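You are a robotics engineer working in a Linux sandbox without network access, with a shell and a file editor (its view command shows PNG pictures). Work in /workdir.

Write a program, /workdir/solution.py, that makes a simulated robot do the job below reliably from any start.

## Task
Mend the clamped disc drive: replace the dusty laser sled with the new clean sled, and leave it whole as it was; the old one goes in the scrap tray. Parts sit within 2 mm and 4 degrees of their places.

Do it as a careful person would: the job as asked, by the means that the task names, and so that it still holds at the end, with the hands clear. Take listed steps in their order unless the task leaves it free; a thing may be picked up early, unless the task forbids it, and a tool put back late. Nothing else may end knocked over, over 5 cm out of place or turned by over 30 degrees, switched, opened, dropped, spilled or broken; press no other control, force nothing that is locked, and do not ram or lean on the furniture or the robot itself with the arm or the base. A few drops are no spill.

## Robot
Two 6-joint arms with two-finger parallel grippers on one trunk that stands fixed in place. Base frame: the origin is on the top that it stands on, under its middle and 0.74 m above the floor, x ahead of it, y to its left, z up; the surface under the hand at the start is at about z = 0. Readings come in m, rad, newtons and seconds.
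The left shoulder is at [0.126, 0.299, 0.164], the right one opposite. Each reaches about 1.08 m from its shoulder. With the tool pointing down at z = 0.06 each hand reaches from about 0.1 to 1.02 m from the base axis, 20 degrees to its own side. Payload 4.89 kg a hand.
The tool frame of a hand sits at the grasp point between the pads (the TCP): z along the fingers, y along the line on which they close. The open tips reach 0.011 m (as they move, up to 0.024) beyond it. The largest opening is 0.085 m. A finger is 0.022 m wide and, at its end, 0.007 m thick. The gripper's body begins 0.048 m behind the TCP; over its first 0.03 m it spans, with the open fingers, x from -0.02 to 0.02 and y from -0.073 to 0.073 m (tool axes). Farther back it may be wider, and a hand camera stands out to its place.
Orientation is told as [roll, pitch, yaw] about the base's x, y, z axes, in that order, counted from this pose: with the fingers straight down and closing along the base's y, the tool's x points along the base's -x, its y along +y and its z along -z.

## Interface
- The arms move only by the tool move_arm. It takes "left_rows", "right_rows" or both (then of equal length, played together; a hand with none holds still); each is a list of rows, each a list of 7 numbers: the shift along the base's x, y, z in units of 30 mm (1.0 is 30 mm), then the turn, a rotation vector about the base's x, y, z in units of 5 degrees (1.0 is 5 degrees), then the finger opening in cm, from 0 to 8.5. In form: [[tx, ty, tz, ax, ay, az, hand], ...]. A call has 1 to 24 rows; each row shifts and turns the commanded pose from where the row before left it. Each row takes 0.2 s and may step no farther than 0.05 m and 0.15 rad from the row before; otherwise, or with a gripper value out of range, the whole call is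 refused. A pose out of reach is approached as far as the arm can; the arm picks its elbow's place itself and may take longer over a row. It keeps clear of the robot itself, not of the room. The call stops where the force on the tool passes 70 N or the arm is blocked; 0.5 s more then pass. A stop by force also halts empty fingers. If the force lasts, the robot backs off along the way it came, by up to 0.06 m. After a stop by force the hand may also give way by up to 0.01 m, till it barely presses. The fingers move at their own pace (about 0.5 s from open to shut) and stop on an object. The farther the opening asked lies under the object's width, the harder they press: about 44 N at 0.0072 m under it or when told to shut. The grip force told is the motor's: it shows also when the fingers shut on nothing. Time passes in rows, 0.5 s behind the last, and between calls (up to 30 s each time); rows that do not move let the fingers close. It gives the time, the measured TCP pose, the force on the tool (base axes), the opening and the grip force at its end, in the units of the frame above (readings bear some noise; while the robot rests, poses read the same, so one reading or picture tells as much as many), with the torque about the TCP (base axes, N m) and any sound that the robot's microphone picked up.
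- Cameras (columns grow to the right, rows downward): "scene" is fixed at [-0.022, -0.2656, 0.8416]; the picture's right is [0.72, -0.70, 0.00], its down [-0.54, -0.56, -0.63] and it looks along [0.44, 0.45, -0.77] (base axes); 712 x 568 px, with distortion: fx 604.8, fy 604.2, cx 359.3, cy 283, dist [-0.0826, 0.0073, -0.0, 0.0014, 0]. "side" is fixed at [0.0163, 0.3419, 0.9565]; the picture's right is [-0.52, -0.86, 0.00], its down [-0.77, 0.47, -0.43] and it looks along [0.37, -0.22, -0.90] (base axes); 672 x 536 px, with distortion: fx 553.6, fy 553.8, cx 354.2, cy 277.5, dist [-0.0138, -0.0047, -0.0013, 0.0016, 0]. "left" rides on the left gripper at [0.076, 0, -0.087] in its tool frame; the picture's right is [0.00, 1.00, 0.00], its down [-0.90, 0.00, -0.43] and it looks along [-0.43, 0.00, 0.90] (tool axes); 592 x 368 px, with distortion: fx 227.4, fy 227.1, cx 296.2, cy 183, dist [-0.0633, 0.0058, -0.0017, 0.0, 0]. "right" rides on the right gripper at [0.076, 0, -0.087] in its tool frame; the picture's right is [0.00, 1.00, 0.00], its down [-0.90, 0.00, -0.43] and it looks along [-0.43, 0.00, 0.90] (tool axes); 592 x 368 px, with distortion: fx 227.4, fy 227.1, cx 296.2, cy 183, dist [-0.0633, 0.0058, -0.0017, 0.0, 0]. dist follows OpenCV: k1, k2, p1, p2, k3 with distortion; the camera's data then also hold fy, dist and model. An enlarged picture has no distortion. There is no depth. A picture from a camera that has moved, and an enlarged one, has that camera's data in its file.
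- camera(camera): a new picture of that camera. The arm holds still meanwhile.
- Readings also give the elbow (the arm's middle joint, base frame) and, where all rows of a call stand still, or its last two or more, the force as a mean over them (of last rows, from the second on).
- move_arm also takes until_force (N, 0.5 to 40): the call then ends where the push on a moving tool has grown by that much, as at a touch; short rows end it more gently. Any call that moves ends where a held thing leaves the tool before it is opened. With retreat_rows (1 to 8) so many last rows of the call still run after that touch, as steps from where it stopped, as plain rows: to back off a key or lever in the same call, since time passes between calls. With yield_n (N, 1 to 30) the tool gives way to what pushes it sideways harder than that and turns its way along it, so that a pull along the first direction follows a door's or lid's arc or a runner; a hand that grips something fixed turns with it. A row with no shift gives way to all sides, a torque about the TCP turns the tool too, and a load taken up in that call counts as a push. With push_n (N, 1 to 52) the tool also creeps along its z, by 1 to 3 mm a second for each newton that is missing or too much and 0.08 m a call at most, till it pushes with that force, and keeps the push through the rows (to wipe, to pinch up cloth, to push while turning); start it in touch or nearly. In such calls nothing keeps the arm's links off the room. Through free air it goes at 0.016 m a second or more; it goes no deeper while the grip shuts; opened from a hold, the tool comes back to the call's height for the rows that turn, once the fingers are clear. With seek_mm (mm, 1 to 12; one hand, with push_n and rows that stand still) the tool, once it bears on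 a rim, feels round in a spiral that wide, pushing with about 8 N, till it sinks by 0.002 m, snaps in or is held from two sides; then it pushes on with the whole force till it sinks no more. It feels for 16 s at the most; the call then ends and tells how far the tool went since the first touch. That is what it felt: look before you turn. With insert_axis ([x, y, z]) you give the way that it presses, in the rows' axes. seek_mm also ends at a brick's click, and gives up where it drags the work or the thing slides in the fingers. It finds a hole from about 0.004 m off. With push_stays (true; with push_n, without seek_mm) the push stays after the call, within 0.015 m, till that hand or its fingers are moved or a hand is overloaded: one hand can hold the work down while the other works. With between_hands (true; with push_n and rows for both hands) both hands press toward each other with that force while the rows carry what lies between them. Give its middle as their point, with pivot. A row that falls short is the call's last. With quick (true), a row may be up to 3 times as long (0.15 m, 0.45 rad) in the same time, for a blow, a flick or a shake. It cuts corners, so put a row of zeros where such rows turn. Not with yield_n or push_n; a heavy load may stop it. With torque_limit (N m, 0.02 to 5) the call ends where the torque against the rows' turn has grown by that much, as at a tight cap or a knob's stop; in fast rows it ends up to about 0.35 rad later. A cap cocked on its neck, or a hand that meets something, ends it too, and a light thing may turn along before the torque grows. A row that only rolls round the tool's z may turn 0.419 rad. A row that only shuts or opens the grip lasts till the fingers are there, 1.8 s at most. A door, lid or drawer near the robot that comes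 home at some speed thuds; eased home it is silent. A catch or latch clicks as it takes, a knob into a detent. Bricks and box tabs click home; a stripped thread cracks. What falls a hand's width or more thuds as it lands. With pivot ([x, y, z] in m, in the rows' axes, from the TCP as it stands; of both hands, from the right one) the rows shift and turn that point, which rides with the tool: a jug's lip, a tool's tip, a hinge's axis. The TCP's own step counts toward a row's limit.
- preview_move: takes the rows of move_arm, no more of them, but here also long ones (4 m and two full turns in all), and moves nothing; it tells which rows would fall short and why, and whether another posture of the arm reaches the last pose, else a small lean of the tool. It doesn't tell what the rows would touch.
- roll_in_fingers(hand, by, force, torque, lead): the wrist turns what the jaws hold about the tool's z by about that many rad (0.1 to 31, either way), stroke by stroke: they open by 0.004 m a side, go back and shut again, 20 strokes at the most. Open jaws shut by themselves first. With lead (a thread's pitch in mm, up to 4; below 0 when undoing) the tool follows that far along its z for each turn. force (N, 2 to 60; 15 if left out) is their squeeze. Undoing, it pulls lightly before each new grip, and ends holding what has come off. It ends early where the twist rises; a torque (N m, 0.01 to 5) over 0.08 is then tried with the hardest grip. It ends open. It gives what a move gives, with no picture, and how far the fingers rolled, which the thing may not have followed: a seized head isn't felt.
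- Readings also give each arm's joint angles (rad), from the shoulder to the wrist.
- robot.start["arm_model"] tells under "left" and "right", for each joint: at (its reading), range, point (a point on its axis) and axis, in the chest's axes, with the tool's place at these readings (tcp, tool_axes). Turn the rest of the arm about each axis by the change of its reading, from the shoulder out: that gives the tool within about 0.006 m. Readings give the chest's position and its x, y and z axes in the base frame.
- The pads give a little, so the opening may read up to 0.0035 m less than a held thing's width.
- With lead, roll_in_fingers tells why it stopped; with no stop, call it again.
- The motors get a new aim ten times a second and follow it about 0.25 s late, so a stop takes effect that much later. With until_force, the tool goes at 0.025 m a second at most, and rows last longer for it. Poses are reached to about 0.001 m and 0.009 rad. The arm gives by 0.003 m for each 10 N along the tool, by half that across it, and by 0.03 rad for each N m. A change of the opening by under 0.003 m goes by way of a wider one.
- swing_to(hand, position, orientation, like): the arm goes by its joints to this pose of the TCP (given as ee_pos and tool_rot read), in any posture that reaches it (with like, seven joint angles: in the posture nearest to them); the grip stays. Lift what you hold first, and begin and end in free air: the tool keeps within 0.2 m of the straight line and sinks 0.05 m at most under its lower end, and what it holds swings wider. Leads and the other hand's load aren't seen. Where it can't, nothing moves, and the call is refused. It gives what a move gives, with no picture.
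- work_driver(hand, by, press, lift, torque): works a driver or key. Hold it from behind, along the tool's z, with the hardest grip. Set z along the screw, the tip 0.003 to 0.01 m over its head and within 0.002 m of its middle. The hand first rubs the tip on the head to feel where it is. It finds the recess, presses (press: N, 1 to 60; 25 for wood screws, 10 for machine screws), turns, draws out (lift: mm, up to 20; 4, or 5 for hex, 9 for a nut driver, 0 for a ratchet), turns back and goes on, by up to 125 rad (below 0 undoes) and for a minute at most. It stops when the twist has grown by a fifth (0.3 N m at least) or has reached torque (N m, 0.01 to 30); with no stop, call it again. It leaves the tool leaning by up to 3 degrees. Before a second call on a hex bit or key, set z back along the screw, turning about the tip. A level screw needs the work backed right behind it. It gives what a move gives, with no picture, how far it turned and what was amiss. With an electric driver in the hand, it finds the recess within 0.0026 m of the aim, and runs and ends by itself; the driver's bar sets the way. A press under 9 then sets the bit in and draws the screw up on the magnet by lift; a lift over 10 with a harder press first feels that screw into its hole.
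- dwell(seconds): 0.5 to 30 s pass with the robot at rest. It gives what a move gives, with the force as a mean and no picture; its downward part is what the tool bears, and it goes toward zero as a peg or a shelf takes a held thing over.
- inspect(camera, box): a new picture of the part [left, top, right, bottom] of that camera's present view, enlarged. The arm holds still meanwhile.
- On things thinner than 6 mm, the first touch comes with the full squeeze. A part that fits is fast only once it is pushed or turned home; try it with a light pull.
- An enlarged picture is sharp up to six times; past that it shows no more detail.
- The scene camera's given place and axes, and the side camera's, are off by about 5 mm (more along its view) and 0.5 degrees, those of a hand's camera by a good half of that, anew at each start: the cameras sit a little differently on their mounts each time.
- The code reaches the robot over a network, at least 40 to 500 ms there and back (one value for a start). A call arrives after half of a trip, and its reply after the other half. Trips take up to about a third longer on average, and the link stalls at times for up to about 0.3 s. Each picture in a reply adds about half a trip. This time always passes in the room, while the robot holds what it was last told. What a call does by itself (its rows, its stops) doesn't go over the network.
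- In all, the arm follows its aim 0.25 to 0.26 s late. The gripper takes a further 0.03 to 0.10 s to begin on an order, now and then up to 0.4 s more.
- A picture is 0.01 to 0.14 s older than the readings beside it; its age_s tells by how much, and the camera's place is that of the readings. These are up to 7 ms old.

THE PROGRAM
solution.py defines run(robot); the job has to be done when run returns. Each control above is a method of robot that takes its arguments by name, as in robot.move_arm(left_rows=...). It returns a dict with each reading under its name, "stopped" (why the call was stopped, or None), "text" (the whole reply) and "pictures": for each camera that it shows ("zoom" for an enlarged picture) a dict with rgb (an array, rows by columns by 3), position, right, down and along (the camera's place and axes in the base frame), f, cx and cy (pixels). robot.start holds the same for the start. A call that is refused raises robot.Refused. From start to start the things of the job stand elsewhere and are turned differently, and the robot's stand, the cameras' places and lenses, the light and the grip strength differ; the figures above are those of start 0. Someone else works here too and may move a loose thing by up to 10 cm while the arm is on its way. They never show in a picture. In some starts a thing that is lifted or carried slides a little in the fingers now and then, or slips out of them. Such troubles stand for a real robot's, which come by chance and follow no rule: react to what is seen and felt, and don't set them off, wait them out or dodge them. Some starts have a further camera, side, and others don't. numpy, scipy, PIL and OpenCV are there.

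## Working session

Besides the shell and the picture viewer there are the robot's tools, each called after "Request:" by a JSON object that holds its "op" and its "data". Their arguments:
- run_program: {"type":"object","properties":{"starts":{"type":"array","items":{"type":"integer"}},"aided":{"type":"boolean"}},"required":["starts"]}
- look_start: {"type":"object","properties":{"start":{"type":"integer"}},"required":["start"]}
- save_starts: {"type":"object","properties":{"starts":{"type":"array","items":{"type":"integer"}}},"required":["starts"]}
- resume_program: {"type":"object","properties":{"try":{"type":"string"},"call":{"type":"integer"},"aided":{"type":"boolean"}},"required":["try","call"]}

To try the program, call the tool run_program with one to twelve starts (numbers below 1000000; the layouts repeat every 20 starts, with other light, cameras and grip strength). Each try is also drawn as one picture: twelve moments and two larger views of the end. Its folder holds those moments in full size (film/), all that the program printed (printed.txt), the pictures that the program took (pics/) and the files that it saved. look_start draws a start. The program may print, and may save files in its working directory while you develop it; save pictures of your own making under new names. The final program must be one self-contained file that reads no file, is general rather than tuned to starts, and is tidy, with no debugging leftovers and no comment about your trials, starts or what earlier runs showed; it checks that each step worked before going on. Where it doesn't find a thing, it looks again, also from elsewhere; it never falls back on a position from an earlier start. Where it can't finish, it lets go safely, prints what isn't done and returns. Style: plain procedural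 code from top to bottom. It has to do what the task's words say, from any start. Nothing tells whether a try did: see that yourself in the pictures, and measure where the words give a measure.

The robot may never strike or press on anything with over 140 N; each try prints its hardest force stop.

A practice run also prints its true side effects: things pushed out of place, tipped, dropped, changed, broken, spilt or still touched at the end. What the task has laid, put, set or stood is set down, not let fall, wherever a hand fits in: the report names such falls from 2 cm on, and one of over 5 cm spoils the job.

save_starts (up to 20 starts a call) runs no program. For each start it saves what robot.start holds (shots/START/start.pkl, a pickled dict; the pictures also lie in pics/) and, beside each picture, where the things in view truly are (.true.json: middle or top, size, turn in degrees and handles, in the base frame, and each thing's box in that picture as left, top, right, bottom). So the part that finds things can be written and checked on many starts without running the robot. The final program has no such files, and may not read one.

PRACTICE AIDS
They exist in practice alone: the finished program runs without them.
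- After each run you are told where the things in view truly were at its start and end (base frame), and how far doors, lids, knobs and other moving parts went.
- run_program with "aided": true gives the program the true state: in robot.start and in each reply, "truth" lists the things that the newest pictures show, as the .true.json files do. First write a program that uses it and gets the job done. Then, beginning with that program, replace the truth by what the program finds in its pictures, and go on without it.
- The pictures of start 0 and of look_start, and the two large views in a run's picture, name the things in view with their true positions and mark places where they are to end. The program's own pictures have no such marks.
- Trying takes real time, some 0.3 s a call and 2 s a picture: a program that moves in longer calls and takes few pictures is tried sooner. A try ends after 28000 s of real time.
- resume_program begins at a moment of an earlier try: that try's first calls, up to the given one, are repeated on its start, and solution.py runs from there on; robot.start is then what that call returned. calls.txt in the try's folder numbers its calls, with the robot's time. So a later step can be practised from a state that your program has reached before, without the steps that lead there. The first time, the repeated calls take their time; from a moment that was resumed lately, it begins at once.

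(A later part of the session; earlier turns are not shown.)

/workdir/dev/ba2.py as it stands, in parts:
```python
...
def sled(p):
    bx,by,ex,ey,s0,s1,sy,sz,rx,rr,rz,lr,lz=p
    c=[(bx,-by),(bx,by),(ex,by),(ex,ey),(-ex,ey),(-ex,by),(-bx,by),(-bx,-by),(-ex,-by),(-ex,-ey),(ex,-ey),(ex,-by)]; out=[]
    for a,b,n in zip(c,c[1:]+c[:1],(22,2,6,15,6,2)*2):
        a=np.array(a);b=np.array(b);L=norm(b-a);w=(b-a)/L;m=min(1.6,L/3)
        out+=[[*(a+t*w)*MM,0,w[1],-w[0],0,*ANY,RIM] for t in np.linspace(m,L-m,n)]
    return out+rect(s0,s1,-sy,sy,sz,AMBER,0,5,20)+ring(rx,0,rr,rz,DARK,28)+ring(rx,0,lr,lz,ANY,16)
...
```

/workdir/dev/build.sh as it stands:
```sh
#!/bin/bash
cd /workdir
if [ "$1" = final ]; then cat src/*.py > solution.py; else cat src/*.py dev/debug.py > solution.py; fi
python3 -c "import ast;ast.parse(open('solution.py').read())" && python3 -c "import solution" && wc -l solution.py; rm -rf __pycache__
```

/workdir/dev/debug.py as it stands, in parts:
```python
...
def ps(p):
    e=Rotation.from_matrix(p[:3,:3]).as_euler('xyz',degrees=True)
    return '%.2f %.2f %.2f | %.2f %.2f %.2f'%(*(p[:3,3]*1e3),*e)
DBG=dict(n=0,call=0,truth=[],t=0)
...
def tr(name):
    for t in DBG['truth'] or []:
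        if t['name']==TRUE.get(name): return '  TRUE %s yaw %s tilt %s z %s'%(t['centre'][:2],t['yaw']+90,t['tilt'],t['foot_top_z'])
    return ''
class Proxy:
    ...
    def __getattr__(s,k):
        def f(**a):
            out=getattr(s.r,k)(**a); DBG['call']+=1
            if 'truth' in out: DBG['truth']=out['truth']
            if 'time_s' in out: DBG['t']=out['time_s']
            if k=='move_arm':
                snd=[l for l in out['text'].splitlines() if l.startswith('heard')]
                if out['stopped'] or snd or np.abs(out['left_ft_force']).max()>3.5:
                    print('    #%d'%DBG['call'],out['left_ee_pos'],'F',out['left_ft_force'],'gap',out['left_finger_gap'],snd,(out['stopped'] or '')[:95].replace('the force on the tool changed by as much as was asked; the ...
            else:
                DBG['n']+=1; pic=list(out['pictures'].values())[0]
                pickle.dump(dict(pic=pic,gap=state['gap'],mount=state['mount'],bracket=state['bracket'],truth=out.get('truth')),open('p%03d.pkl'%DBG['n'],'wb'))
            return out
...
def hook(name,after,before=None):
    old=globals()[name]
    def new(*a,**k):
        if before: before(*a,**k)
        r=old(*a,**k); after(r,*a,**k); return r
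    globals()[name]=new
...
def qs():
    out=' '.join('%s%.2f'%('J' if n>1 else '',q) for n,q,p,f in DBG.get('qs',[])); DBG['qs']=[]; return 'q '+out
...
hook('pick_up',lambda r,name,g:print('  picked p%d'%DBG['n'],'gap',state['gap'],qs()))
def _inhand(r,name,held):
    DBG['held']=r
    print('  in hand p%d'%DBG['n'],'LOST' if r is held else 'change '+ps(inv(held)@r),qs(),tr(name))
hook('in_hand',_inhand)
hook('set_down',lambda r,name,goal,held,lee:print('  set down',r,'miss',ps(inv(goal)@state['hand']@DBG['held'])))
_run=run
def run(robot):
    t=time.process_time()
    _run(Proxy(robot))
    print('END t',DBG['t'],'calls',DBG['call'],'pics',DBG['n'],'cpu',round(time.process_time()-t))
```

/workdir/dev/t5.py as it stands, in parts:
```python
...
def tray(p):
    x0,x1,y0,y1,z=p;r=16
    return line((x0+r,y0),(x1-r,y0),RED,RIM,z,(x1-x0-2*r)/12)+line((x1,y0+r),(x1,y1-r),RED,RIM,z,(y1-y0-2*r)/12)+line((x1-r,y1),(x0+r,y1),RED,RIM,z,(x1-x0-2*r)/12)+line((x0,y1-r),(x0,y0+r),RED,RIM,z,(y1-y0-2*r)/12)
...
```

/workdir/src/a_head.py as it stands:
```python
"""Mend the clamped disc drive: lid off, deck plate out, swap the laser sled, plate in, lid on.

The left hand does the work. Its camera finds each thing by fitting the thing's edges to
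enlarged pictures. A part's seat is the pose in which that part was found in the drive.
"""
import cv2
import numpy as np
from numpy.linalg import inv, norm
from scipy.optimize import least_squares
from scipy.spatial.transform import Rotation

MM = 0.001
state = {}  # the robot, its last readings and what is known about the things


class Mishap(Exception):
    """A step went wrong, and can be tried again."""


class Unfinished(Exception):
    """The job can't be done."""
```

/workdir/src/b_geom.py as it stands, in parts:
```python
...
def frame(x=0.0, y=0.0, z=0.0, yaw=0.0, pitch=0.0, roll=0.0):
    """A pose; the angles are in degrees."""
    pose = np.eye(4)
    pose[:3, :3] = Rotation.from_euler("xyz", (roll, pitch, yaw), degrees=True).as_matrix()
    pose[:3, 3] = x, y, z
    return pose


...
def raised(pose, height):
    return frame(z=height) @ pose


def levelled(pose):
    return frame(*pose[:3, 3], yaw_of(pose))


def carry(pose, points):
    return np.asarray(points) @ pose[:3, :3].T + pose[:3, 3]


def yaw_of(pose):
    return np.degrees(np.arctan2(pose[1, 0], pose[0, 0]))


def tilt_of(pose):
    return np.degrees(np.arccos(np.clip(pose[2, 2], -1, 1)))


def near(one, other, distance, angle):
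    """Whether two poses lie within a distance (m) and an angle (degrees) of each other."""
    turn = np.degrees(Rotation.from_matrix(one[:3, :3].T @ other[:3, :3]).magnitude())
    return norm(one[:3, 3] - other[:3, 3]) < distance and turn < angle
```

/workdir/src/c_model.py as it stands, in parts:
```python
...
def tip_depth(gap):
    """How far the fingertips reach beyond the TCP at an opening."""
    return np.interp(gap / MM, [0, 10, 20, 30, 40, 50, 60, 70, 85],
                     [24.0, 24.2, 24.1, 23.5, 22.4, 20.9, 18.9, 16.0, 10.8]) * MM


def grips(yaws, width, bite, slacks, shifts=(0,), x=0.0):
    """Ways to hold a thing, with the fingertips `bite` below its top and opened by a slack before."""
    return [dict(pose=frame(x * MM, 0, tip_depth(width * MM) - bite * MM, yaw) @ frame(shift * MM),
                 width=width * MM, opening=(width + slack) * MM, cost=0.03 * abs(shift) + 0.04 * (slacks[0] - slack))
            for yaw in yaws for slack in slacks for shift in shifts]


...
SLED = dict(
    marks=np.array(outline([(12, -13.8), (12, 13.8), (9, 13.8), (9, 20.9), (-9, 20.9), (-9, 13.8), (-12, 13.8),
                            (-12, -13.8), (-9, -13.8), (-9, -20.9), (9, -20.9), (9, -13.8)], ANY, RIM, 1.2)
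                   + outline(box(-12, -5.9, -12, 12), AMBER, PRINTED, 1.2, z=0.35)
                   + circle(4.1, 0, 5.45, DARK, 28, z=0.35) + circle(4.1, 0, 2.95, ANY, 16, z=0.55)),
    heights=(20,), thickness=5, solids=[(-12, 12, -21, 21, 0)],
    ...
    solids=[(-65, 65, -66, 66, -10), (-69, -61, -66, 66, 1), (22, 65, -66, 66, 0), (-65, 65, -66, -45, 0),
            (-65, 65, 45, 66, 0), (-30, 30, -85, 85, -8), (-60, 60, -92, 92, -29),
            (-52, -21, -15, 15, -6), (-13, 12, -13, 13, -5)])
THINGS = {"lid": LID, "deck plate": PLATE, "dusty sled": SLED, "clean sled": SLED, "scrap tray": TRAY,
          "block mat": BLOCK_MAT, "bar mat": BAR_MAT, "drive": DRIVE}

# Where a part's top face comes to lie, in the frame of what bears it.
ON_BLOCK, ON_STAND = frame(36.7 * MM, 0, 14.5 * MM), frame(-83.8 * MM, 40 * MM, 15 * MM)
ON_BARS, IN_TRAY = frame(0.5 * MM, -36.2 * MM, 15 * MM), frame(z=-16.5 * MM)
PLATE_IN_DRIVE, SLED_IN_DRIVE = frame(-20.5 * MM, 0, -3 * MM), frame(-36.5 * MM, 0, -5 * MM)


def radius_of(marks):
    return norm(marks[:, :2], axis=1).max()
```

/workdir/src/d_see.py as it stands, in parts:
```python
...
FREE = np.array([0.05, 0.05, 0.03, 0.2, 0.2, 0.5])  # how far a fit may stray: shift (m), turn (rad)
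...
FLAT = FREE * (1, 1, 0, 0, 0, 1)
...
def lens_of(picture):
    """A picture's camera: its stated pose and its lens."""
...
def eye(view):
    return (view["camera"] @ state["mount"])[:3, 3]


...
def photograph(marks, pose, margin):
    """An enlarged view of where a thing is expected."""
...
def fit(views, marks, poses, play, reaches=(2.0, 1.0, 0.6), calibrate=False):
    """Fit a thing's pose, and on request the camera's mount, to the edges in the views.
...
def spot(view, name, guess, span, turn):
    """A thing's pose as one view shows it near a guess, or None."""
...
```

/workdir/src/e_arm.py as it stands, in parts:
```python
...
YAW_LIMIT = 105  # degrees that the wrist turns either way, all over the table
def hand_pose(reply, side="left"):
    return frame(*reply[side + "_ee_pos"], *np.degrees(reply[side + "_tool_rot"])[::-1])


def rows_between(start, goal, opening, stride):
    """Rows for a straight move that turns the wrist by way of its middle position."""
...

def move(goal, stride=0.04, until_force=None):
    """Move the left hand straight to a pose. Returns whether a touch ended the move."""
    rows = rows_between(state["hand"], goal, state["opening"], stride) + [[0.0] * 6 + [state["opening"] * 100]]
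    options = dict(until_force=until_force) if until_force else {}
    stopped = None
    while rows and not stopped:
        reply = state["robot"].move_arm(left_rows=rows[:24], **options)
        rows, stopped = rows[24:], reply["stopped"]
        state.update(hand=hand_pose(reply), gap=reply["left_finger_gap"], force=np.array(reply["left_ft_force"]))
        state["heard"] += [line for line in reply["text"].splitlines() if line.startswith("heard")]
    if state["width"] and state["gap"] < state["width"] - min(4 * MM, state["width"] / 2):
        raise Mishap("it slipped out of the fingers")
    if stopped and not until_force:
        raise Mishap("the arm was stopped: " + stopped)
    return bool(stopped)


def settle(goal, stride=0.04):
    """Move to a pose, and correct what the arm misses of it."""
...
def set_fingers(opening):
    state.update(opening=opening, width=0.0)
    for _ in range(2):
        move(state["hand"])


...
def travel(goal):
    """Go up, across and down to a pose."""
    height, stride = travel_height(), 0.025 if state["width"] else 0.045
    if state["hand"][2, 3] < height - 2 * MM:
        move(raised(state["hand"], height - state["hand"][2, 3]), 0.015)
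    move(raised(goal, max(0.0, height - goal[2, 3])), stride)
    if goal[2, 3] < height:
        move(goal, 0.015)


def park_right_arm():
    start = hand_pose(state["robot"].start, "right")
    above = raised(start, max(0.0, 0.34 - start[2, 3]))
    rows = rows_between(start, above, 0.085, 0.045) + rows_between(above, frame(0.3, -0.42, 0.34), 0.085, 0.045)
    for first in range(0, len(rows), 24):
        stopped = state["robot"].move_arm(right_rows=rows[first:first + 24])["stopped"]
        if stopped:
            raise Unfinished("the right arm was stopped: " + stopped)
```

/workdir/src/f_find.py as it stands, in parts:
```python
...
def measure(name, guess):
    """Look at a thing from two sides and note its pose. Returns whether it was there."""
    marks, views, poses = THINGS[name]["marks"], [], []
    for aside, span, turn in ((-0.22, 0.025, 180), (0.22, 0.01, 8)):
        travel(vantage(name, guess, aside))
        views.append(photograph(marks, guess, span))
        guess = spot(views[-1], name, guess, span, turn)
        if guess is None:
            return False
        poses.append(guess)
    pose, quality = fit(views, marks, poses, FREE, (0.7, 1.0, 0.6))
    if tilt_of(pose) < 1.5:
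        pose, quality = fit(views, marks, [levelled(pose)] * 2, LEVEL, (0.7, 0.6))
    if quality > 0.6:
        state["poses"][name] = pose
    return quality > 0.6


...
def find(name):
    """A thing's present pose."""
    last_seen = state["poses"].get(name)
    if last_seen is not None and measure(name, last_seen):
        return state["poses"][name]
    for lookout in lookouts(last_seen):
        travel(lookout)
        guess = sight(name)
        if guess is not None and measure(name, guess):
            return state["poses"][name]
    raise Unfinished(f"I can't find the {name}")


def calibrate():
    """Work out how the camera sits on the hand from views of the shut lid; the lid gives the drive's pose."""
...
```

```bash
cd /workdir; cp -r src /tmp/src_v1; python3 - <<'EOF'
import re
def sub(f,a,b):
    s=open(f).read(); assert s.count(a)==1,(f,a,s.count(a)); open(f,'w').write(s.replace(a,b))
sub('src/a_head.py','''enlarged pictures. A part's seat is the pose in which that part was found in the drive.
''','''enlarged pictures. The shut lid tells where the drive is, and so where each part has its seat.
''')
sub('src/a_head.py','''    """The job can't be done."""
''','''    """The job can't be done."""


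class Hidden(Unfinished):
    """A thing can't be seen, or the lid is in the way of it."""
''')
sub('src/c_model.py','''def grips(yaws, width, bite, slacks, shifts=(0,), x=0.0):
    """Ways to hold a thing, with the fingertips `bite` below its top and opened by a slack before."""
    return [dict(pose=frame(x * MM, 0, tip_depth(width * MM) - bite * MM, yaw) @ frame(shift * MM),
                 width=width * MM, opening=(width + slack) * MM, cost=0.03 * abs(shift) + 0.04 * (slacks[0] - slack))
            for yaw in yaws for slack in slacks for shift in shifts]
''','''def grips(yaws, width, bite, slacks, shifts=(0,), leans=(0, -6, 6, -13, 13), x=0.0):
    """Ways to hold a thing, with the fingertips `bite` below its top and opened by a slack before."""
    ways = []
    for yaw, slack, shift, lean in product(yaws, slacks, shifts, leans):
        tips = frame(x * MM, 0, (11 * np.sin(np.radians(abs(lean))) - bite) * MM, yaw) @ frame(shift * MM, pitch=lean)
        ways.append(dict(pose=tips @ frame(z=tip_depth(width * MM)), width=width * MM, opening=(width + slack) * MM,
                         cost=0.03 * abs(shift) + 0.04 * (slacks[0] - slack) + 0.05 * abs(lean)))
    return ways
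''')
sub('src/a_head.py','import cv2\n','from itertools import product\n\nimport cv2\n')
sub('src/c_model.py','''(-30, 30, -85, 85, -8), (-60, 60, -92, 92, -29),
            (-52, -21, -15, 15, -6), (-13, 12, -13, 13, -5)])''','''(-30, 30, -85, -66, -8), (-30, 30, 66, 85, -8),
            (-60, 60, -92, 92, -29), (-52, -21, -15, 15, -6), (-13, 12, -13, 13, -5)])''')
sub('src/c_model.py','''# Where a part's top face comes to lie, in the frame of what bears it.
ON_BLOCK, ON_STAND = frame(36.7 * MM, 0, 14.5 * MM), frame(-83.8 * MM, 40 * MM, 15 * MM)
ON_BARS, IN_TRAY = frame(0.5 * MM, -36.2 * MM, 15 * MM), frame(z=-16.5 * MM)
PLATE_IN_DRIVE, SLED_IN_DRIVE = frame(-20.5 * MM, 0, -3 * MM), frame(-36.5 * MM, 0, -5 * MM)
''','''# Where a part's top face comes to lie: in the drive, laid aside on a mat, and in the tray.
SEATS = {"lid": frame(), "deck plate": frame(-20.5 * MM, 0, -3.1 * MM),
         "dusty sled": frame(-36.5 * MM, 0, -5.2 * MM), "clean sled": frame(-36.5 * MM, 0, -5.2 * MM)}
STAND = "block mat", frame(-83.8 * MM, 40 * MM, 15.3 * MM)
RESTS = {"lid": ("block mat", frame(36.7 * MM, 0, 14.9 * MM)), "dusty sled": STAND, "clean sled": STAND,
         "deck plate": ("bar mat", frame(0.5 * MM, -36.2 * MM, 15.8 * MM))}
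IN_TRAY = frame(z=-15.2 * MM)
''')
sub('src/e_arm.py','''    """Go up, across and down to a pose."""
''','''    """Go up, across and down to a pose. Returns whether the way down was free."""
''')
sub('src/e_arm.py','''    if goal[2, 3] < height:
        move(goal, 0.015)
''','''    return goal[2, 3] >= height or not move(goal, 0.005, until_force=6)


def reachable(hand):
    """Whether the arm reaches a pose, with some room to spare."""
    rows = rows_between(state["hand"], frame(-6 * MM, 0, -4 * MM) @ hand, state["opening"], 1.0)
    return len(rows) <= 24 and "fall short" not in state["robot"].preview_move(left_rows=rows)["text"]
''')
sub('src/e_arm.py','frame(0.3, -0.42, 0.34)','frame(0.45, -0.56, 0.34)')
sub('src/f_find.py','''    if quality > 0.6:
        state["poses"][name] = pose
    return quality > 0.6
''','''    agreed = quality > 0.4 and all(near(pose, single, 0.006, 6) for single in poses)
    if agreed:
        state["poses"][name] = pose
    return agreed
''')
sub('src/f_find.py','raise Unfinished(f"I can\'t find the {name}")','raise Hidden(f"the {name} is nowhere to be seen")')
EOF
cat > src/g_hold.py <<'EOF'


# ---------------------------------------------------------------- picking up and setting down

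def all_but(name):
    return {other: pose for other, pose in state["poses"].items() if other != name}


def ground(points, things):
    """The height of what lies under each point."""
    heights = np.full(len(points), state["table"])
    for name, pose in things.items():
        local = carry(inv(pose), points)
        x, y, z = local.T / MM
        for x0, x1, y0, y1, top in THINGS[name]["solids"]:
            under = (x > x0) & (x < x1) & (y > y0) & (y < y1)
            heights = np.where(under, np.maximum(heights, points[:, 2] + (top - z) * MM), heights)
    return heights


def clash(pose, grip, things):
    """How badly the fingers would meet the things, with this grip on a part in this pose."""
    hand = pose @ grip["pose"]
    if abs(yaw_of(hand)) > YAW_LIMIT:
        return np.inf
    points = carry(hand, [(x * MM, side * y, rise * MM - tip_depth(grip["width"]))
                          for margin in (0.5, 1.5, 3.0)
                          for rise, half_width, thickness in ((0, 11, 7), (15, 11, 12), (32, 20, 36))
                          for x, y, side in product(
                              np.linspace(-half_width - margin, half_width + margin, 9),
                              np.linspace(grip["width"] / 2 + MM, grip["opening"] / 2 + (thickness + margin) * MM, 6),
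                              (-1, 1))])
    overlaps = (ground(points, things) - points[:, 2]).reshape(3, -1).max(1)
    return np.clip((overlaps - MM) / (2 * MM), 0, 2) @ (4.0, 0.4, 0.2)


def rest_of(name):
    """The place on the mats where a part is laid aside."""
    mat, place = RESTS[name]
    return levelled(state["poses"][mat]) @ place


def lid_hinders(lid):
    """Whether the lid, in this pose, keeps the fingers from the ears of the clean sled."""
    return all(clash(state["poses"]["clean sled"], grip, {"lid": lid}) > 0.5
               for grip in SLED["grips"] if grip["width"] > 0.04 and not tilt_of(grip["pose"]))


def plan(name, goals):
    """The best grip, and where to take a part with it: to a goal or, to change the grip, to its rest."""
    if name == "clean sled" and lid_hinders(state["poses"]["lid"]):
        raise Hidden("the lid is in the way of the clean sled")
    pose, others, options = state["poses"][name], all_but(name), []
    rests = [(2 + abs(yaw) / 200, rest_of(name) @ frame(yaw=yaw)) for yaw in (0, -90, 90)]
    places = [(0.1 * rank, goal) for rank, goal in enumerate(goals)]
    places += [(detour, rest) for detour, rest in rests if not near(pose, rest, 5 * MM, 30)]
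    for grip in THINGS[name]["grips"]:
        hand = pose @ grip["pose"]
        cost = grip["cost"] + abs(yaw_of(hand)) / 1000 + clash(pose, grip, others)
        cost += sum(near(hand, failed, 2.5 * MM, 5) for failed in state["failed"])
        if cost < np.inf:
            options += [(cost + detour + clash(place, grip, others), grip, place) for detour, place in places]
    for cost, grip, place in sorted(options, key=lambda option: option[0]):
        if cost < np.inf and reachable(pose @ grip["pose"]) and reachable(place @ grip["pose"]):
            return grip, place
    raise Unfinished(f"there is no way to take hold of the {name}")


def pick_up(name, grip):
    """Grip a part and lift it."""
    thing, pose = THINGS[name], state["poses"][name]
    state["opening"] = grip["opening"]
    if not travel(raised(pose @ grip["pose"], 0.02)):
        raise Mishap("the hand met something on the way down")
    pose, quality = fit([photograph(thing["marks"], pose, 0.006)], thing["marks"], [pose], FLAT)
    if quality < 0.6:
        raise Mishap("it is no longer where it was")
    hand = pose @ grip["pose"]
    state["failed"].append(hand)
    if not descend(hand, (0.008, 0.0), 4) and state["hand"][2, 3] - hand[2, 3] > 2 * MM:
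        raise Mishap("the fingers met something on the way down")
    set_fingers(max(0.0, grip["width"] - 0.009))
    if abs(state["gap"] - grip["width"]) > min(3 * MM, grip["width"] / 2):
        raise Mishap("the fingers didn't close on it")
    del state["poses"][name]
    state.update(width=grip["width"], held=inv(grip["pose"]), failed=[],
                 hang=grip["pose"][2, 3] + thing["thickness"] * MM + 0.1 * radius_of(thing["marks"]))
    move(raised(state["hand"], 0.009), 0.003)


def descend(hand, heights, force):
    """Go down to each height over a pose in turn, feeling the way. Returns whether the way was free."""
    for height in heights:
        if move(raised(hand, height), 2 * MM, until_force=force):
            return False
        settle(raised(hand, height))
    return True


def look_in_hand(name):
    """Note how a held part sits in the hand now, if the picture tells."""
    marks, expected = THINGS[name]["marks"], state["hand"] @ state["held"]
    view = photograph(marks, expected, 0.008)
    pose, quality = fit([view], marks, [expected], FREE, (3.0, 2.0, 1.0, 0.6))
    if quality < 0.75:
        pose = spot(view, name, expected, 0.015, 15)
    if pose is not None:
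        state["held"] = inv(view["hand"]) @ pose


def set_down(name, place, leeway):
    """Lower a held part until it bears. Returns whether it came down to within `leeway` of its place."""
    for _ in range(3):
        if not travel(raised(place @ inv(state["held"]), 0.012)):
            return False
        look_in_hand(name)
        hand = place @ inv(state["held"])
        settle(raised(hand, 0.012))
        if descend(hand, (0.005, 1.5 * MM), 5):
            move(raised(state["hand"], -0.008), MM, until_force=5)
        if name == "lid" and near(place, state["poses"]["drive"], MM, 1):
            press_home(hand)
        if state["hand"][2, 3] - hand[2, 3] < leeway:
            return True
    return False


def press_home(hand):
    """Push the lid down by its tab until it snaps in."""
    state["heard"] = []
    for _ in range(14):
        if any("snap" in sound for sound in state["heard"]) or state["force"][2] > 22:
            break
        if state["hand"][2, 3] - hand[2, 3] > 2.5 * MM and state["force"][2] > 7:
            break
        move(raised(state["hand"], -MM))
    state["latched"] = any("snap" in sound for sound in state["heard"])


def let_go(opening):
    """Lower what the fingers still hold until it bears, open them and take the hand up."""
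    loaded = state["width"] and not state["borne"] and not slipped()
    state["width"] = 0.0
    if loaded:
        move(raised(state["hand"], state["table"] + 0.015 - state["hand"][2, 3]), 2 * MM, until_force=4)
    set_fingers(opening)
    move(raised(state["hand"], 0.02), 0.007)
    state.update(opening=0.085, hang=0.025, borne=False)


def resting(name, pose):
    """Where a part comes to rest that leaves the hand in this pose."""
    height = ground(pose[None, :3, 3], all_but(name))[0] + THINGS[name]["thickness"] * MM
    return frame(*pose[:2, 3], height, yaw_of(pose)) if pose[2, 3] > height + 0.012 else levelled(pose)


def shift(name, goals, leeway):
    """Try once to move a part to one of its goals. Returns False if it wouldn't go down there."""
    grip, place = plan(name, goals)
    origin, went_down = state["poses"][name], True
    try:
        pick_up(name, grip)
        went_down = set_down(name, place, leeway)
        if not went_down:
            print(f"{name}: it doesn't go all the way down")
        state["borne"] = went_down or set_down(name, origin, 3 * MM)
    except Mishap as mishap:
        print(f"{name}: {mishap}")
    if name not in state["poses"]:
        state["poses"][name] = resting(name, state["hand"] @ state["held"])
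    let_go(grip["opening"])
    return went_down


def bring(name, goals, arrived, leeway):
    """Move a part until a look shows that it has arrived. Returns False if it won't go down at its goal."""
    for _ in range(12):
        try:
            if arrived(find(name)):
                return True
            if not shift(name, goals(), leeway):
                return False
        except Mishap as mishap:
            print(f"{name}: {mishap}")
    raise Unfinished(f"the {name} doesn't get to its place")
EOF
cat > src/h_job.py <<'EOF'


# ---------------------------------------------------------------- the job

def survey():
    """Find the drive and all the things round it."""
    for _ in range(3):
        try:
            calibrate()
            for name in ("scrap tray", "bar mat", "block mat", "clean sled"):
                find(name)
            return
        except Mishap as mishap:
            print(f"looking round: {mishap}")
    raise Unfinished("the things couldn't be measured")


def lay_aside(name):
    """Put a part on its rest."""
    rest = rest_of(name)
    state["poses"].setdefault(name, state["poses"]["drive"] @ SEATS[name])
    if not any(bring(name, lambda: [rest], lambda pose: near(pose, rest, 0.008, 12), 3 * MM) for _ in range(3)):
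        raise Unfinished(f"the {name} won't lie on its rest")


def scrap(name):
    """Put a part in the scrap tray."""
    def goals():
        middle = frame(*(state["poses"]["scrap tray"] @ IN_TRAY)[:3, 3], yaw_of(state["poses"][name]))
        return [frame(ahead) @ middle for ahead in (0.0, 0.012, 0.024)]

    def inside(pose):
        offset = (inv(find("scrap tray") @ IN_TRAY) @ pose)[:3, 3]
        return np.all(np.abs(offset) < (0.05, 0.036, 0.006))

    state["poses"].setdefault(name, state["poses"]["drive"] @ SEATS[name])
    if not any(bring(name, goals, inside, 3 * MM) for _ in range(3)):
        raise Unfinished(f"the {name} won't go in the scrap tray")


def seat(name, beneath=()):
    """Put a part into its seat in the drive. If it won't go in, see to the parts beneath it again."""
    def seated(pose):
        return (near(pose, place, 1.6 * MM, 3) and abs(pose[2, 3] - place[2, 3]) < 1.1 * MM
                and (name != "lid" or state["latched"]))

    place = state["poses"]["drive"] @ SEATS[name]
    for _ in range(4):
        if bring(name, lambda: [place], seated, 1.2 * MM):
            return
        if beneath:
            lay_aside(name)
            seat(beneath[0], beneath[1:])
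    raise Unfinished(f"the {name} won't go into its seat")


def take_off_lid():
    """Lay the lid on its block; but first put the clean sled on its stand, if it lies too near."""
    if lid_hinders(rest_of("lid")):
        lay_aside("clean sled")
    lay_aside("lid")


def fit_clean_sled():
    """Seat the clean sled. If it has got under the lid's rim, the lid goes back on the drive for a while."""
    try:
        seat("clean sled")
    except Hidden as reason:
        if near(levelled(state["poses"]["clean sled"]), state["poses"]["drive"], 0.1, 360):
            raise
        print(f"Moving the lid: {reason}.")
        seat("lid")
        lay_aside("clean sled")
        lay_aside("lid")
        seat("clean sled")


def mend(to_do):
    park_right_arm()
    survey()
    take_off_lid()
    to_do.remove("take off the lid")
    lay_aside("deck plate")
    to_do.remove("take out the deck plate")
    scrap("dusty sled")
    to_do.remove("scrap the dusty sled")
    fit_clean_sled()
    to_do.remove("fit the clean sled")
    seat("deck plate", ["clean sled"])
    to_do.remove("put back the deck plate")
    seat("lid", ["deck plate", "clean sled"])
    to_do[:] = ["make sure that the dusty sled is still in the tray"]
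    scrap("dusty sled")


def run(robot):
    hand, lens = hand_pose(robot.start), lens_of(robot.start["pictures"]["left"])
    state.update(robot=robot, hand=hand, gap=robot.start["left_finger_gap"], opening=0.085, width=0.0, hang=0.025,
                 borne=False, failed=[], heard=[], latched=False, lens=lens, bracket=inv(hand) @ lens["camera"],
                 mount=np.eye(4), table=0.0, poses={})
    to_do = ["take off the lid", "take out the deck plate", "scrap the dusty sled", "fit the clean sled",
             "put back the deck plate", "shut the lid"]
    try:
        mend(to_do)
        print("The drive is mended, and the dusty sled lies in the scrap tray.")
    except (Unfinished, Mishap, robot.Refused) as reason:
        print(f"Stopped: {reason}. Not done: {'; '.join(to_do)}.")
    try:
        if state["width"]:
            let_go(state["width"] + 0.012)
        move(raised(state["hand"], 0.25 - state["hand"][2, 3]))
    except (Mishap, robot.Refused) as reason:
        print(f"The hand couldn't be drawn back: {reason}.")
EOF
python3 - <<'EOF'
def sub(f,a,b):
    s=open(f).read(); assert s.count(a)==1,(f,a,s.count(a)); open(f,'w').write(s.replace(a,b))
sub('/workdir/src/e_arm.py','''    if state["width"] and state["gap"] < state["width"] - min(4 * MM, state["width"] / 2):
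''','''    if state["width"] and slipped():
''')
sub('/workdir/src/e_arm.py','''def move(goal,''','''def slipped():
    return state["gap"] < state["width"] - min(4 * MM, state["width"] / 2)


def move(goal,''')
sub('/workdir/dev/debug.py','''def _inhand(r,name,held):
    DBG['held']=r
    print('  in hand p%d'%DBG['n'],'LOST' if r is held else 'change '+ps(inv(held)@r),qs(),tr(name))
hook('in_hand',_inhand)
hook('set_down',lambda r,name,goal,held,lee:print('  set down',r,'miss',ps(inv(goal)@state['hand']@DBG['held'])))''',
'''def _inhand(r,name):
    held=DBG['held']
    print('  in hand p%d'%DBG['n'],'LOST' if state['held'] is held else 'change '+ps(inv(held)@state['held']),qs(),tr(name))
hook('look_in_hand',_inhand,lambda name:DBG.update(held=state['held']))
hook('set_down',lambda r,name,goal,lee:print('  set down',r,'miss',ps(inv(goal)@state['hand']@state['held'])))''')
sub('/workdir/dev/debug.py','''            else:
                DBG['n']+=1''','''            elif k=='preview_move':
                DBG['pv']=DBG.get('pv',0)+1
            else:
                DBG['n']+=1''')
sub('/workdir/dev/debug.py',''''#%d'%DBG['call'],'grip\'''',''''#%d'%DBG['call'],'pv',DBG.pop('pv',0),'grip\'''')
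sub('/workdir/dev/debug.py','''    _run(Proxy(robot))
    print('END t',DBG['t'],'calls',DBG['call'],'pics',DBG['n'],'cpu',round(time.process_time()-t))''','''    import sys,io
    real=sys.stdout; log=open('log.txt','w',buffering=1); sys.stdout=log
    try: _run(Proxy(robot))
    finally: sys.stdout=real
    for l in open('log.txt'):
        if not l.startswith((' ','PLAN','CAL')): print(l,end='')
    print('END t',DBG['t'],'calls',DBG['call'],'pics',DBG['n'],'cpu',round(time.process_time()-t))''')
EOF
dev/build.sh; python3 - <<'EOF'
exec(open('/workdir/dev/vis.py').read())
import time
d=frame(.3555,.222,.035)
state.update(failed=[],poses={'drive':d,'lid':frame(.419,-.13,.017),'block mat':frame(.383,-.13,.0025),'bar mat':frame(.464,.42,.002),'scrap tray':frame(.32,.395,.024),'dusty sled':d@SEATS['dusty sled'],'clean sled':frame(.337,-.107,.008,-17)})
reachable=lambda h:True
for name,goal in (('dusty sled',[frame(.32,.395,.009)]),('clean sled',[d@SEATS['clean sled']]),('lid',[d])):
    t=time.time(); g,p=plan(name,goal); print(name,ps(g['pose']),g['opening'],ps(p),time.time()-t)
    if name=='dusty sled': state['poses'][name]=p
EOF
```

```text
929 solution.py
dusty sled 0.00 0.00 18.10 | 0.00 0.00 0.00 0.054 320.00 395.00 9.00 | 0.00 0.00 0.00 2.0284149646759033
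clean sled -6.00 0.00 18.10 | 0.00 0.00 0.00 0.054 319.00 222.00 29.80 | 0.00 0.00 0.00 1.3928725719451904
lid 3.50 0.00 27.36 | 0.00 0.00 -90.00 0.022 355.50 222.00 35.00 | 0.00 0.00 0.00 0.13059663772583008
```

```bash
cd /workdir; python3 - <<'EOF'
def sub(f,a,b):
    s=open(f).read(); assert s.count(a)==1,(f,a,s.count(a)); open(f,'w').write(s.replace(a,b))
sub('/workdir/src/g_hold.py','''        settle(raised(hand, 0.012))
''','')
EOF
dev/build.sh; rm -rf runs/00[2-9]_start0/*.pkl
```

```text
928 solution.py
```

Request:
{"op": "run_program", "data": {"starts": [7,8,9,10,12,14], "aided": true}}

```text
start 7: the program ran to its end; ended at 393 s after 337 calls; force stops 0; side effects: none; picture: runs/015_start7/film.png
truly, at the start (base frame, m): clean sled middle [0.318, -0.136, 0.006], turned -115.0 degrees; taped drive lid middle [0.356, 0.222, 0.043], turned -90.0 degrees; drv scrap top [0.32, 0.395, 0.004], turned -90.0 degrees; leaflet middle [0.605, 0.122, 0.133], turned -84.0 degrees; scrap tray middle [0.32, 0.395, 0.013], turned -90.0 degrees
truly, at the end (base frame, m): clean sled middle [0.319, 0.222, 0.028], turned -90.0 degrees; taped drive lid middle [0.356, 0.222, 0.043], turned -90.0 degrees; dusty laser sled middle [0.321, 0.395, 0.007], turned -90.0 degrees; drv scrap top [0.32, 0.395, 0.004], turned -90.0 degrees; scrap tray middle [0.32, 0.395, 0.013], turned -90.0 degrees; fan motor middle [0.44, -0.494, 0.041], turned -90.0 degrees; heater coil middle [0.43, -0.595, 0.031], turned -90.0 degrees; lint filter middle [0.325, -0.56, 0.041], turned -90.0 degrees; intake grille middle [0.325, -0.51, 0.041], turned -90.0 degrees; nozzle grille middle [0.315, -0.61, 0.03], turned -90.0 degrees; leaflet middle [0.623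, -0.83, 0.133], turned -90.0 degrees; leaflet middle [0.605, 0.122, 0.133], turned -84.0 degrees
deck plate: it slipped out of the fingers
The drive is mended, and the dusty sled lies in the scrap tray.
END t 392.6 calls 337 pics 77 cpu 18

start 8: the program ran to its end; ended at 383 s after 364 calls; force stops 0; side effects: none; picture: runs/015_start8/film.png
truly, at the start (base frame, m): clean sled middle [0.25, 0.06, 0.016], turned -90.0 degrees; taped drive lid middle [0.306, 0.372, 0.043], turned -90.0 degrees; drv scrap top [0.303, 0.198, 0.004], turned 67.0 degrees; leaflet middle [0.558, 0.246, 0.133], turned -84.0 degrees; scrap tray middle [0.303, 0.198, 0.013], turned 67.0 degrees
truly, at the end (base frame, m): clean sled middle [0.27, 0.371, 0.028], turned -90.0 degrees; taped drive lid middle [0.306, 0.372, 0.043], turned -90.0 degrees; dusty laser sled middle [0.303, 0.196, 0.007], turned -90.0 degrees; drv scrap top [0.303, 0.198, 0.004], turned 67.0 degrees; scrap tray middle [0.303, 0.198, 0.013], turned 67.0 degrees; leaflet middle [0.558, 0.246, 0.133], turned -84.0 degrees; leaflet middle [0.573, -0.68, 0.133], turned -90.0 degrees; heater coil middle [0.38, -0.445, 0.031], turned -90.0 degrees; fan motor middle [0.39, -0.344, 0.041], turned -90.0 degrees; nozzle grille middle [0.265, -0.46, 0.03], turned -90.0 degrees; lint filter middle [0.275, -0.41, 0.041], turned -90.0 degrees; intake grille middle [0.275, -0.36, 0.041], turned -90.0 degrees
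The drive is mended, and the dusty sled lies in the scrap tray.
END t 383.4 calls 364 pics 73 cpu 18

start 9: the program ran to its end; ended at 592 s after 488 calls; force stops 0; side effects: none; picture: runs/015_start9/film.png
truly, at the start (base frame, m): clean sled middle [0.342, -0.141, 0.006], turned -80.0 degrees; taped drive lid middle [0.356, 0.222, 0.043], turned -90.0 degrees; drv scrap top [0.32, 0.395, 0.004], turned -90.0 degrees; leaflet middle [0.603, 0.057, 0.133], turned -85.0 degrees; scrap tray middle [0.32, 0.395, 0.013], turned -90.0 degrees
truly, at the end (base frame, m): clean sled middle [0.319, 0.221, 0.028], turned -90.0 degrees; taped drive lid middle [0.356, 0.222, 0.043], turned -90.0 degrees; dusty laser sled middle [0.32, 0.394, 0.007], turned -90.0 degrees; drv scrap top [0.32, 0.395, 0.004], turned -90.0 degrees; scrap tray middle [0.32, 0.395, 0.013], turned -90.0 degrees; fan motor middle [0.44, -0.494, 0.041], turned -90.0 degrees; heater coil middle [0.43, -0.595, 0.031], turned -90.0 degrees; lint filter middle [0.325, -0.56, 0.041], turned -90.0 degrees; intake grille middle [0.325, -0.51, 0.041], turned -90.0 degrees; nozzle grille middle [0.315, -0.61, 0.03], turned -90.0 degrees; leaflet middle [0.623, -0.83, 0.133], turned -90.0 degrees
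Moving the lid: the lid is in the way of the clean sled.
The drive is mended, and the dusty sled lies in the scrap tray.
END t 592.1 calls 488 pics 94 cpu 23

start 10: the program ran to its end; ended at 575 s after 386 calls; force stops 0; side effects: none; picture: runs/015_start10/film.png
truly, at the start (base frame, m): clean sled middle [0.356, -0.18, 0.006], turned -87.0 degrees; taped drive lid middle [0.356, 0.172, 0.043], turned -90.0 degrees; drv scrap top [0.32, 0.345, 0.004], turned -90.0 degrees; leaflet middle [0.599, 0.042, 0.133], turned -83.0 degrees
truly, at the end (base frame, m): clean sled middle [0.319, 0.171, 0.028], turned -90.0 degrees; taped drive lid middle [0.356, 0.172, 0.043], turned -90.0 degrees; dusty laser sled middle [0.321, 0.345, 0.007], turned -90.0 degrees; drv scrap top [0.32, 0.345, 0.004], turned -90.0 degrees; scrap tray middle [0.32, 0.345, 0.013], turned -90.0 degrees; fan motor middle [0.44, -0.544, 0.041], turned -90.0 degrees; heater coil middle [0.43, -0.645, 0.031], turned -90.0 degrees; intake grille middle [0.325, -0.56, 0.041], turned -90.0 degrees; lint filter middle [0.325, -0.61, 0.041], turned -90.0 degrees; nozzle grille middle [0.315, -0.66, 0.03], turned -90.0 degrees; leaflet middle [0.623, -0.88, 0.133], turned -90.0 degrees
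clean sled: it is no longer where it was
The drive is mended, and the dusty sled lies in the scrap tray.
END t 574.8 calls 386 pics 84 cpu 26

start 12: the program ran to its end; ended at 583 s after 521 calls; force stops 0; side effects: none; picture: runs/015_start12/film.png
truly, at the start (base frame, m): clean sled middle [0.355, -0.096, 0.006], turned -86.0 degrees; taped drive lid middle [0.356, 0.222, 0.043], turned -90.0 degrees; drv scrap top [0.32, 0.395, 0.004], turned -90.0 degrees; leaflet middle [0.606, 0.103, 0.133], turned -85.0 degrees; scrap tray middle [0.32, 0.395, 0.013], turned -90.0 degrees
truly, at the end (base frame, m): clean sled middle [0.319, 0.222, 0.028], turned -90.0 degrees; taped drive lid middle [0.356, 0.222, 0.043], turned -90.0 degrees; dusty laser sled middle [0.32, 0.395, 0.007], turned -90.0 degrees; drv scrap top [0.32, 0.395, 0.004], turned -90.0 degrees; scrap tray middle [0.32, 0.395, 0.013], turned -90.0 degrees; fan motor middle [0.44, -0.494, 0.041], turned -90.0 degrees; heater coil middle [0.43, -0.595, 0.031], turned -90.0 degrees; lint filter middle [0.325, -0.56, 0.041], turned -90.0 degrees; intake grille middle [0.325, -0.51, 0.041], turned -90.0 degrees; nozzle grille middle [0.315, -0.61, 0.03], turned -90.0 degrees; leaflet middle [0.624, -0.83, 0.133], turned -90.0 degrees
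clean sled: it slipped out of the fingers
lid: it doesn't go all the way down
lid: it slipped out of the fingers
clean sled: it slipped out of the fingers
The drive is mended, and the dusty sled lies in the scrap tray.
END t 583.4 calls 521 pics 97 cpu 28

start 14: the program ran to its end; ended at 449 s after 324 calls; force stops 0; side effects: none; picture: runs/015_start14/film.png
truly, at the start (base frame, m): clean sled middle [0.339, -0.01, 0.006], turned -84.0 degrees; taped drive lid middle [0.356, 0.322, 0.043], turned -90.0 degrees; drv scrap top [0.32, 0.495, 0.004], turned -90.0 degrees; leaflet middle [0.59, 0.181, 0.133], turned -81.0 degrees; scrap tray middle [0.32, 0.495, 0.013], turned -90.0 degrees
truly, at the end (base frame, m): clean sled middle [0.319, 0.323, 0.028], turned -90.0 degrees; taped drive lid middle [0.356, 0.322, 0.043], turned -90.0 degrees; dusty laser sled middle [0.32, 0.495, 0.007], turned -90.0 degrees; drv scrap top [0.32, 0.495, 0.004], turned -90.0 degrees; scrap tray middle [0.32, 0.495, 0.013], turned -90.0 degrees; heater coil middle [0.43, -0.495, 0.031], turned -90.0 degrees; lint filter middle [0.325, -0.46, 0.041], turned -90.0 degrees; fan motor middle [0.44, -0.394, 0.041], turned -90.0 degrees; nozzle grille middle [0.315, -0.51, 0.03], turned -90.0 degrees; leaflet middle [0.624, -0.73, 0.133], turned -90.0 degrees; intake grille middle [0.325, -0.41, 0.041], turned -90.0 degrees
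The drive is mended, and the dusty sled lies in the scrap tray.
END t 448.6 calls 324 pics 72 cpu 18
```

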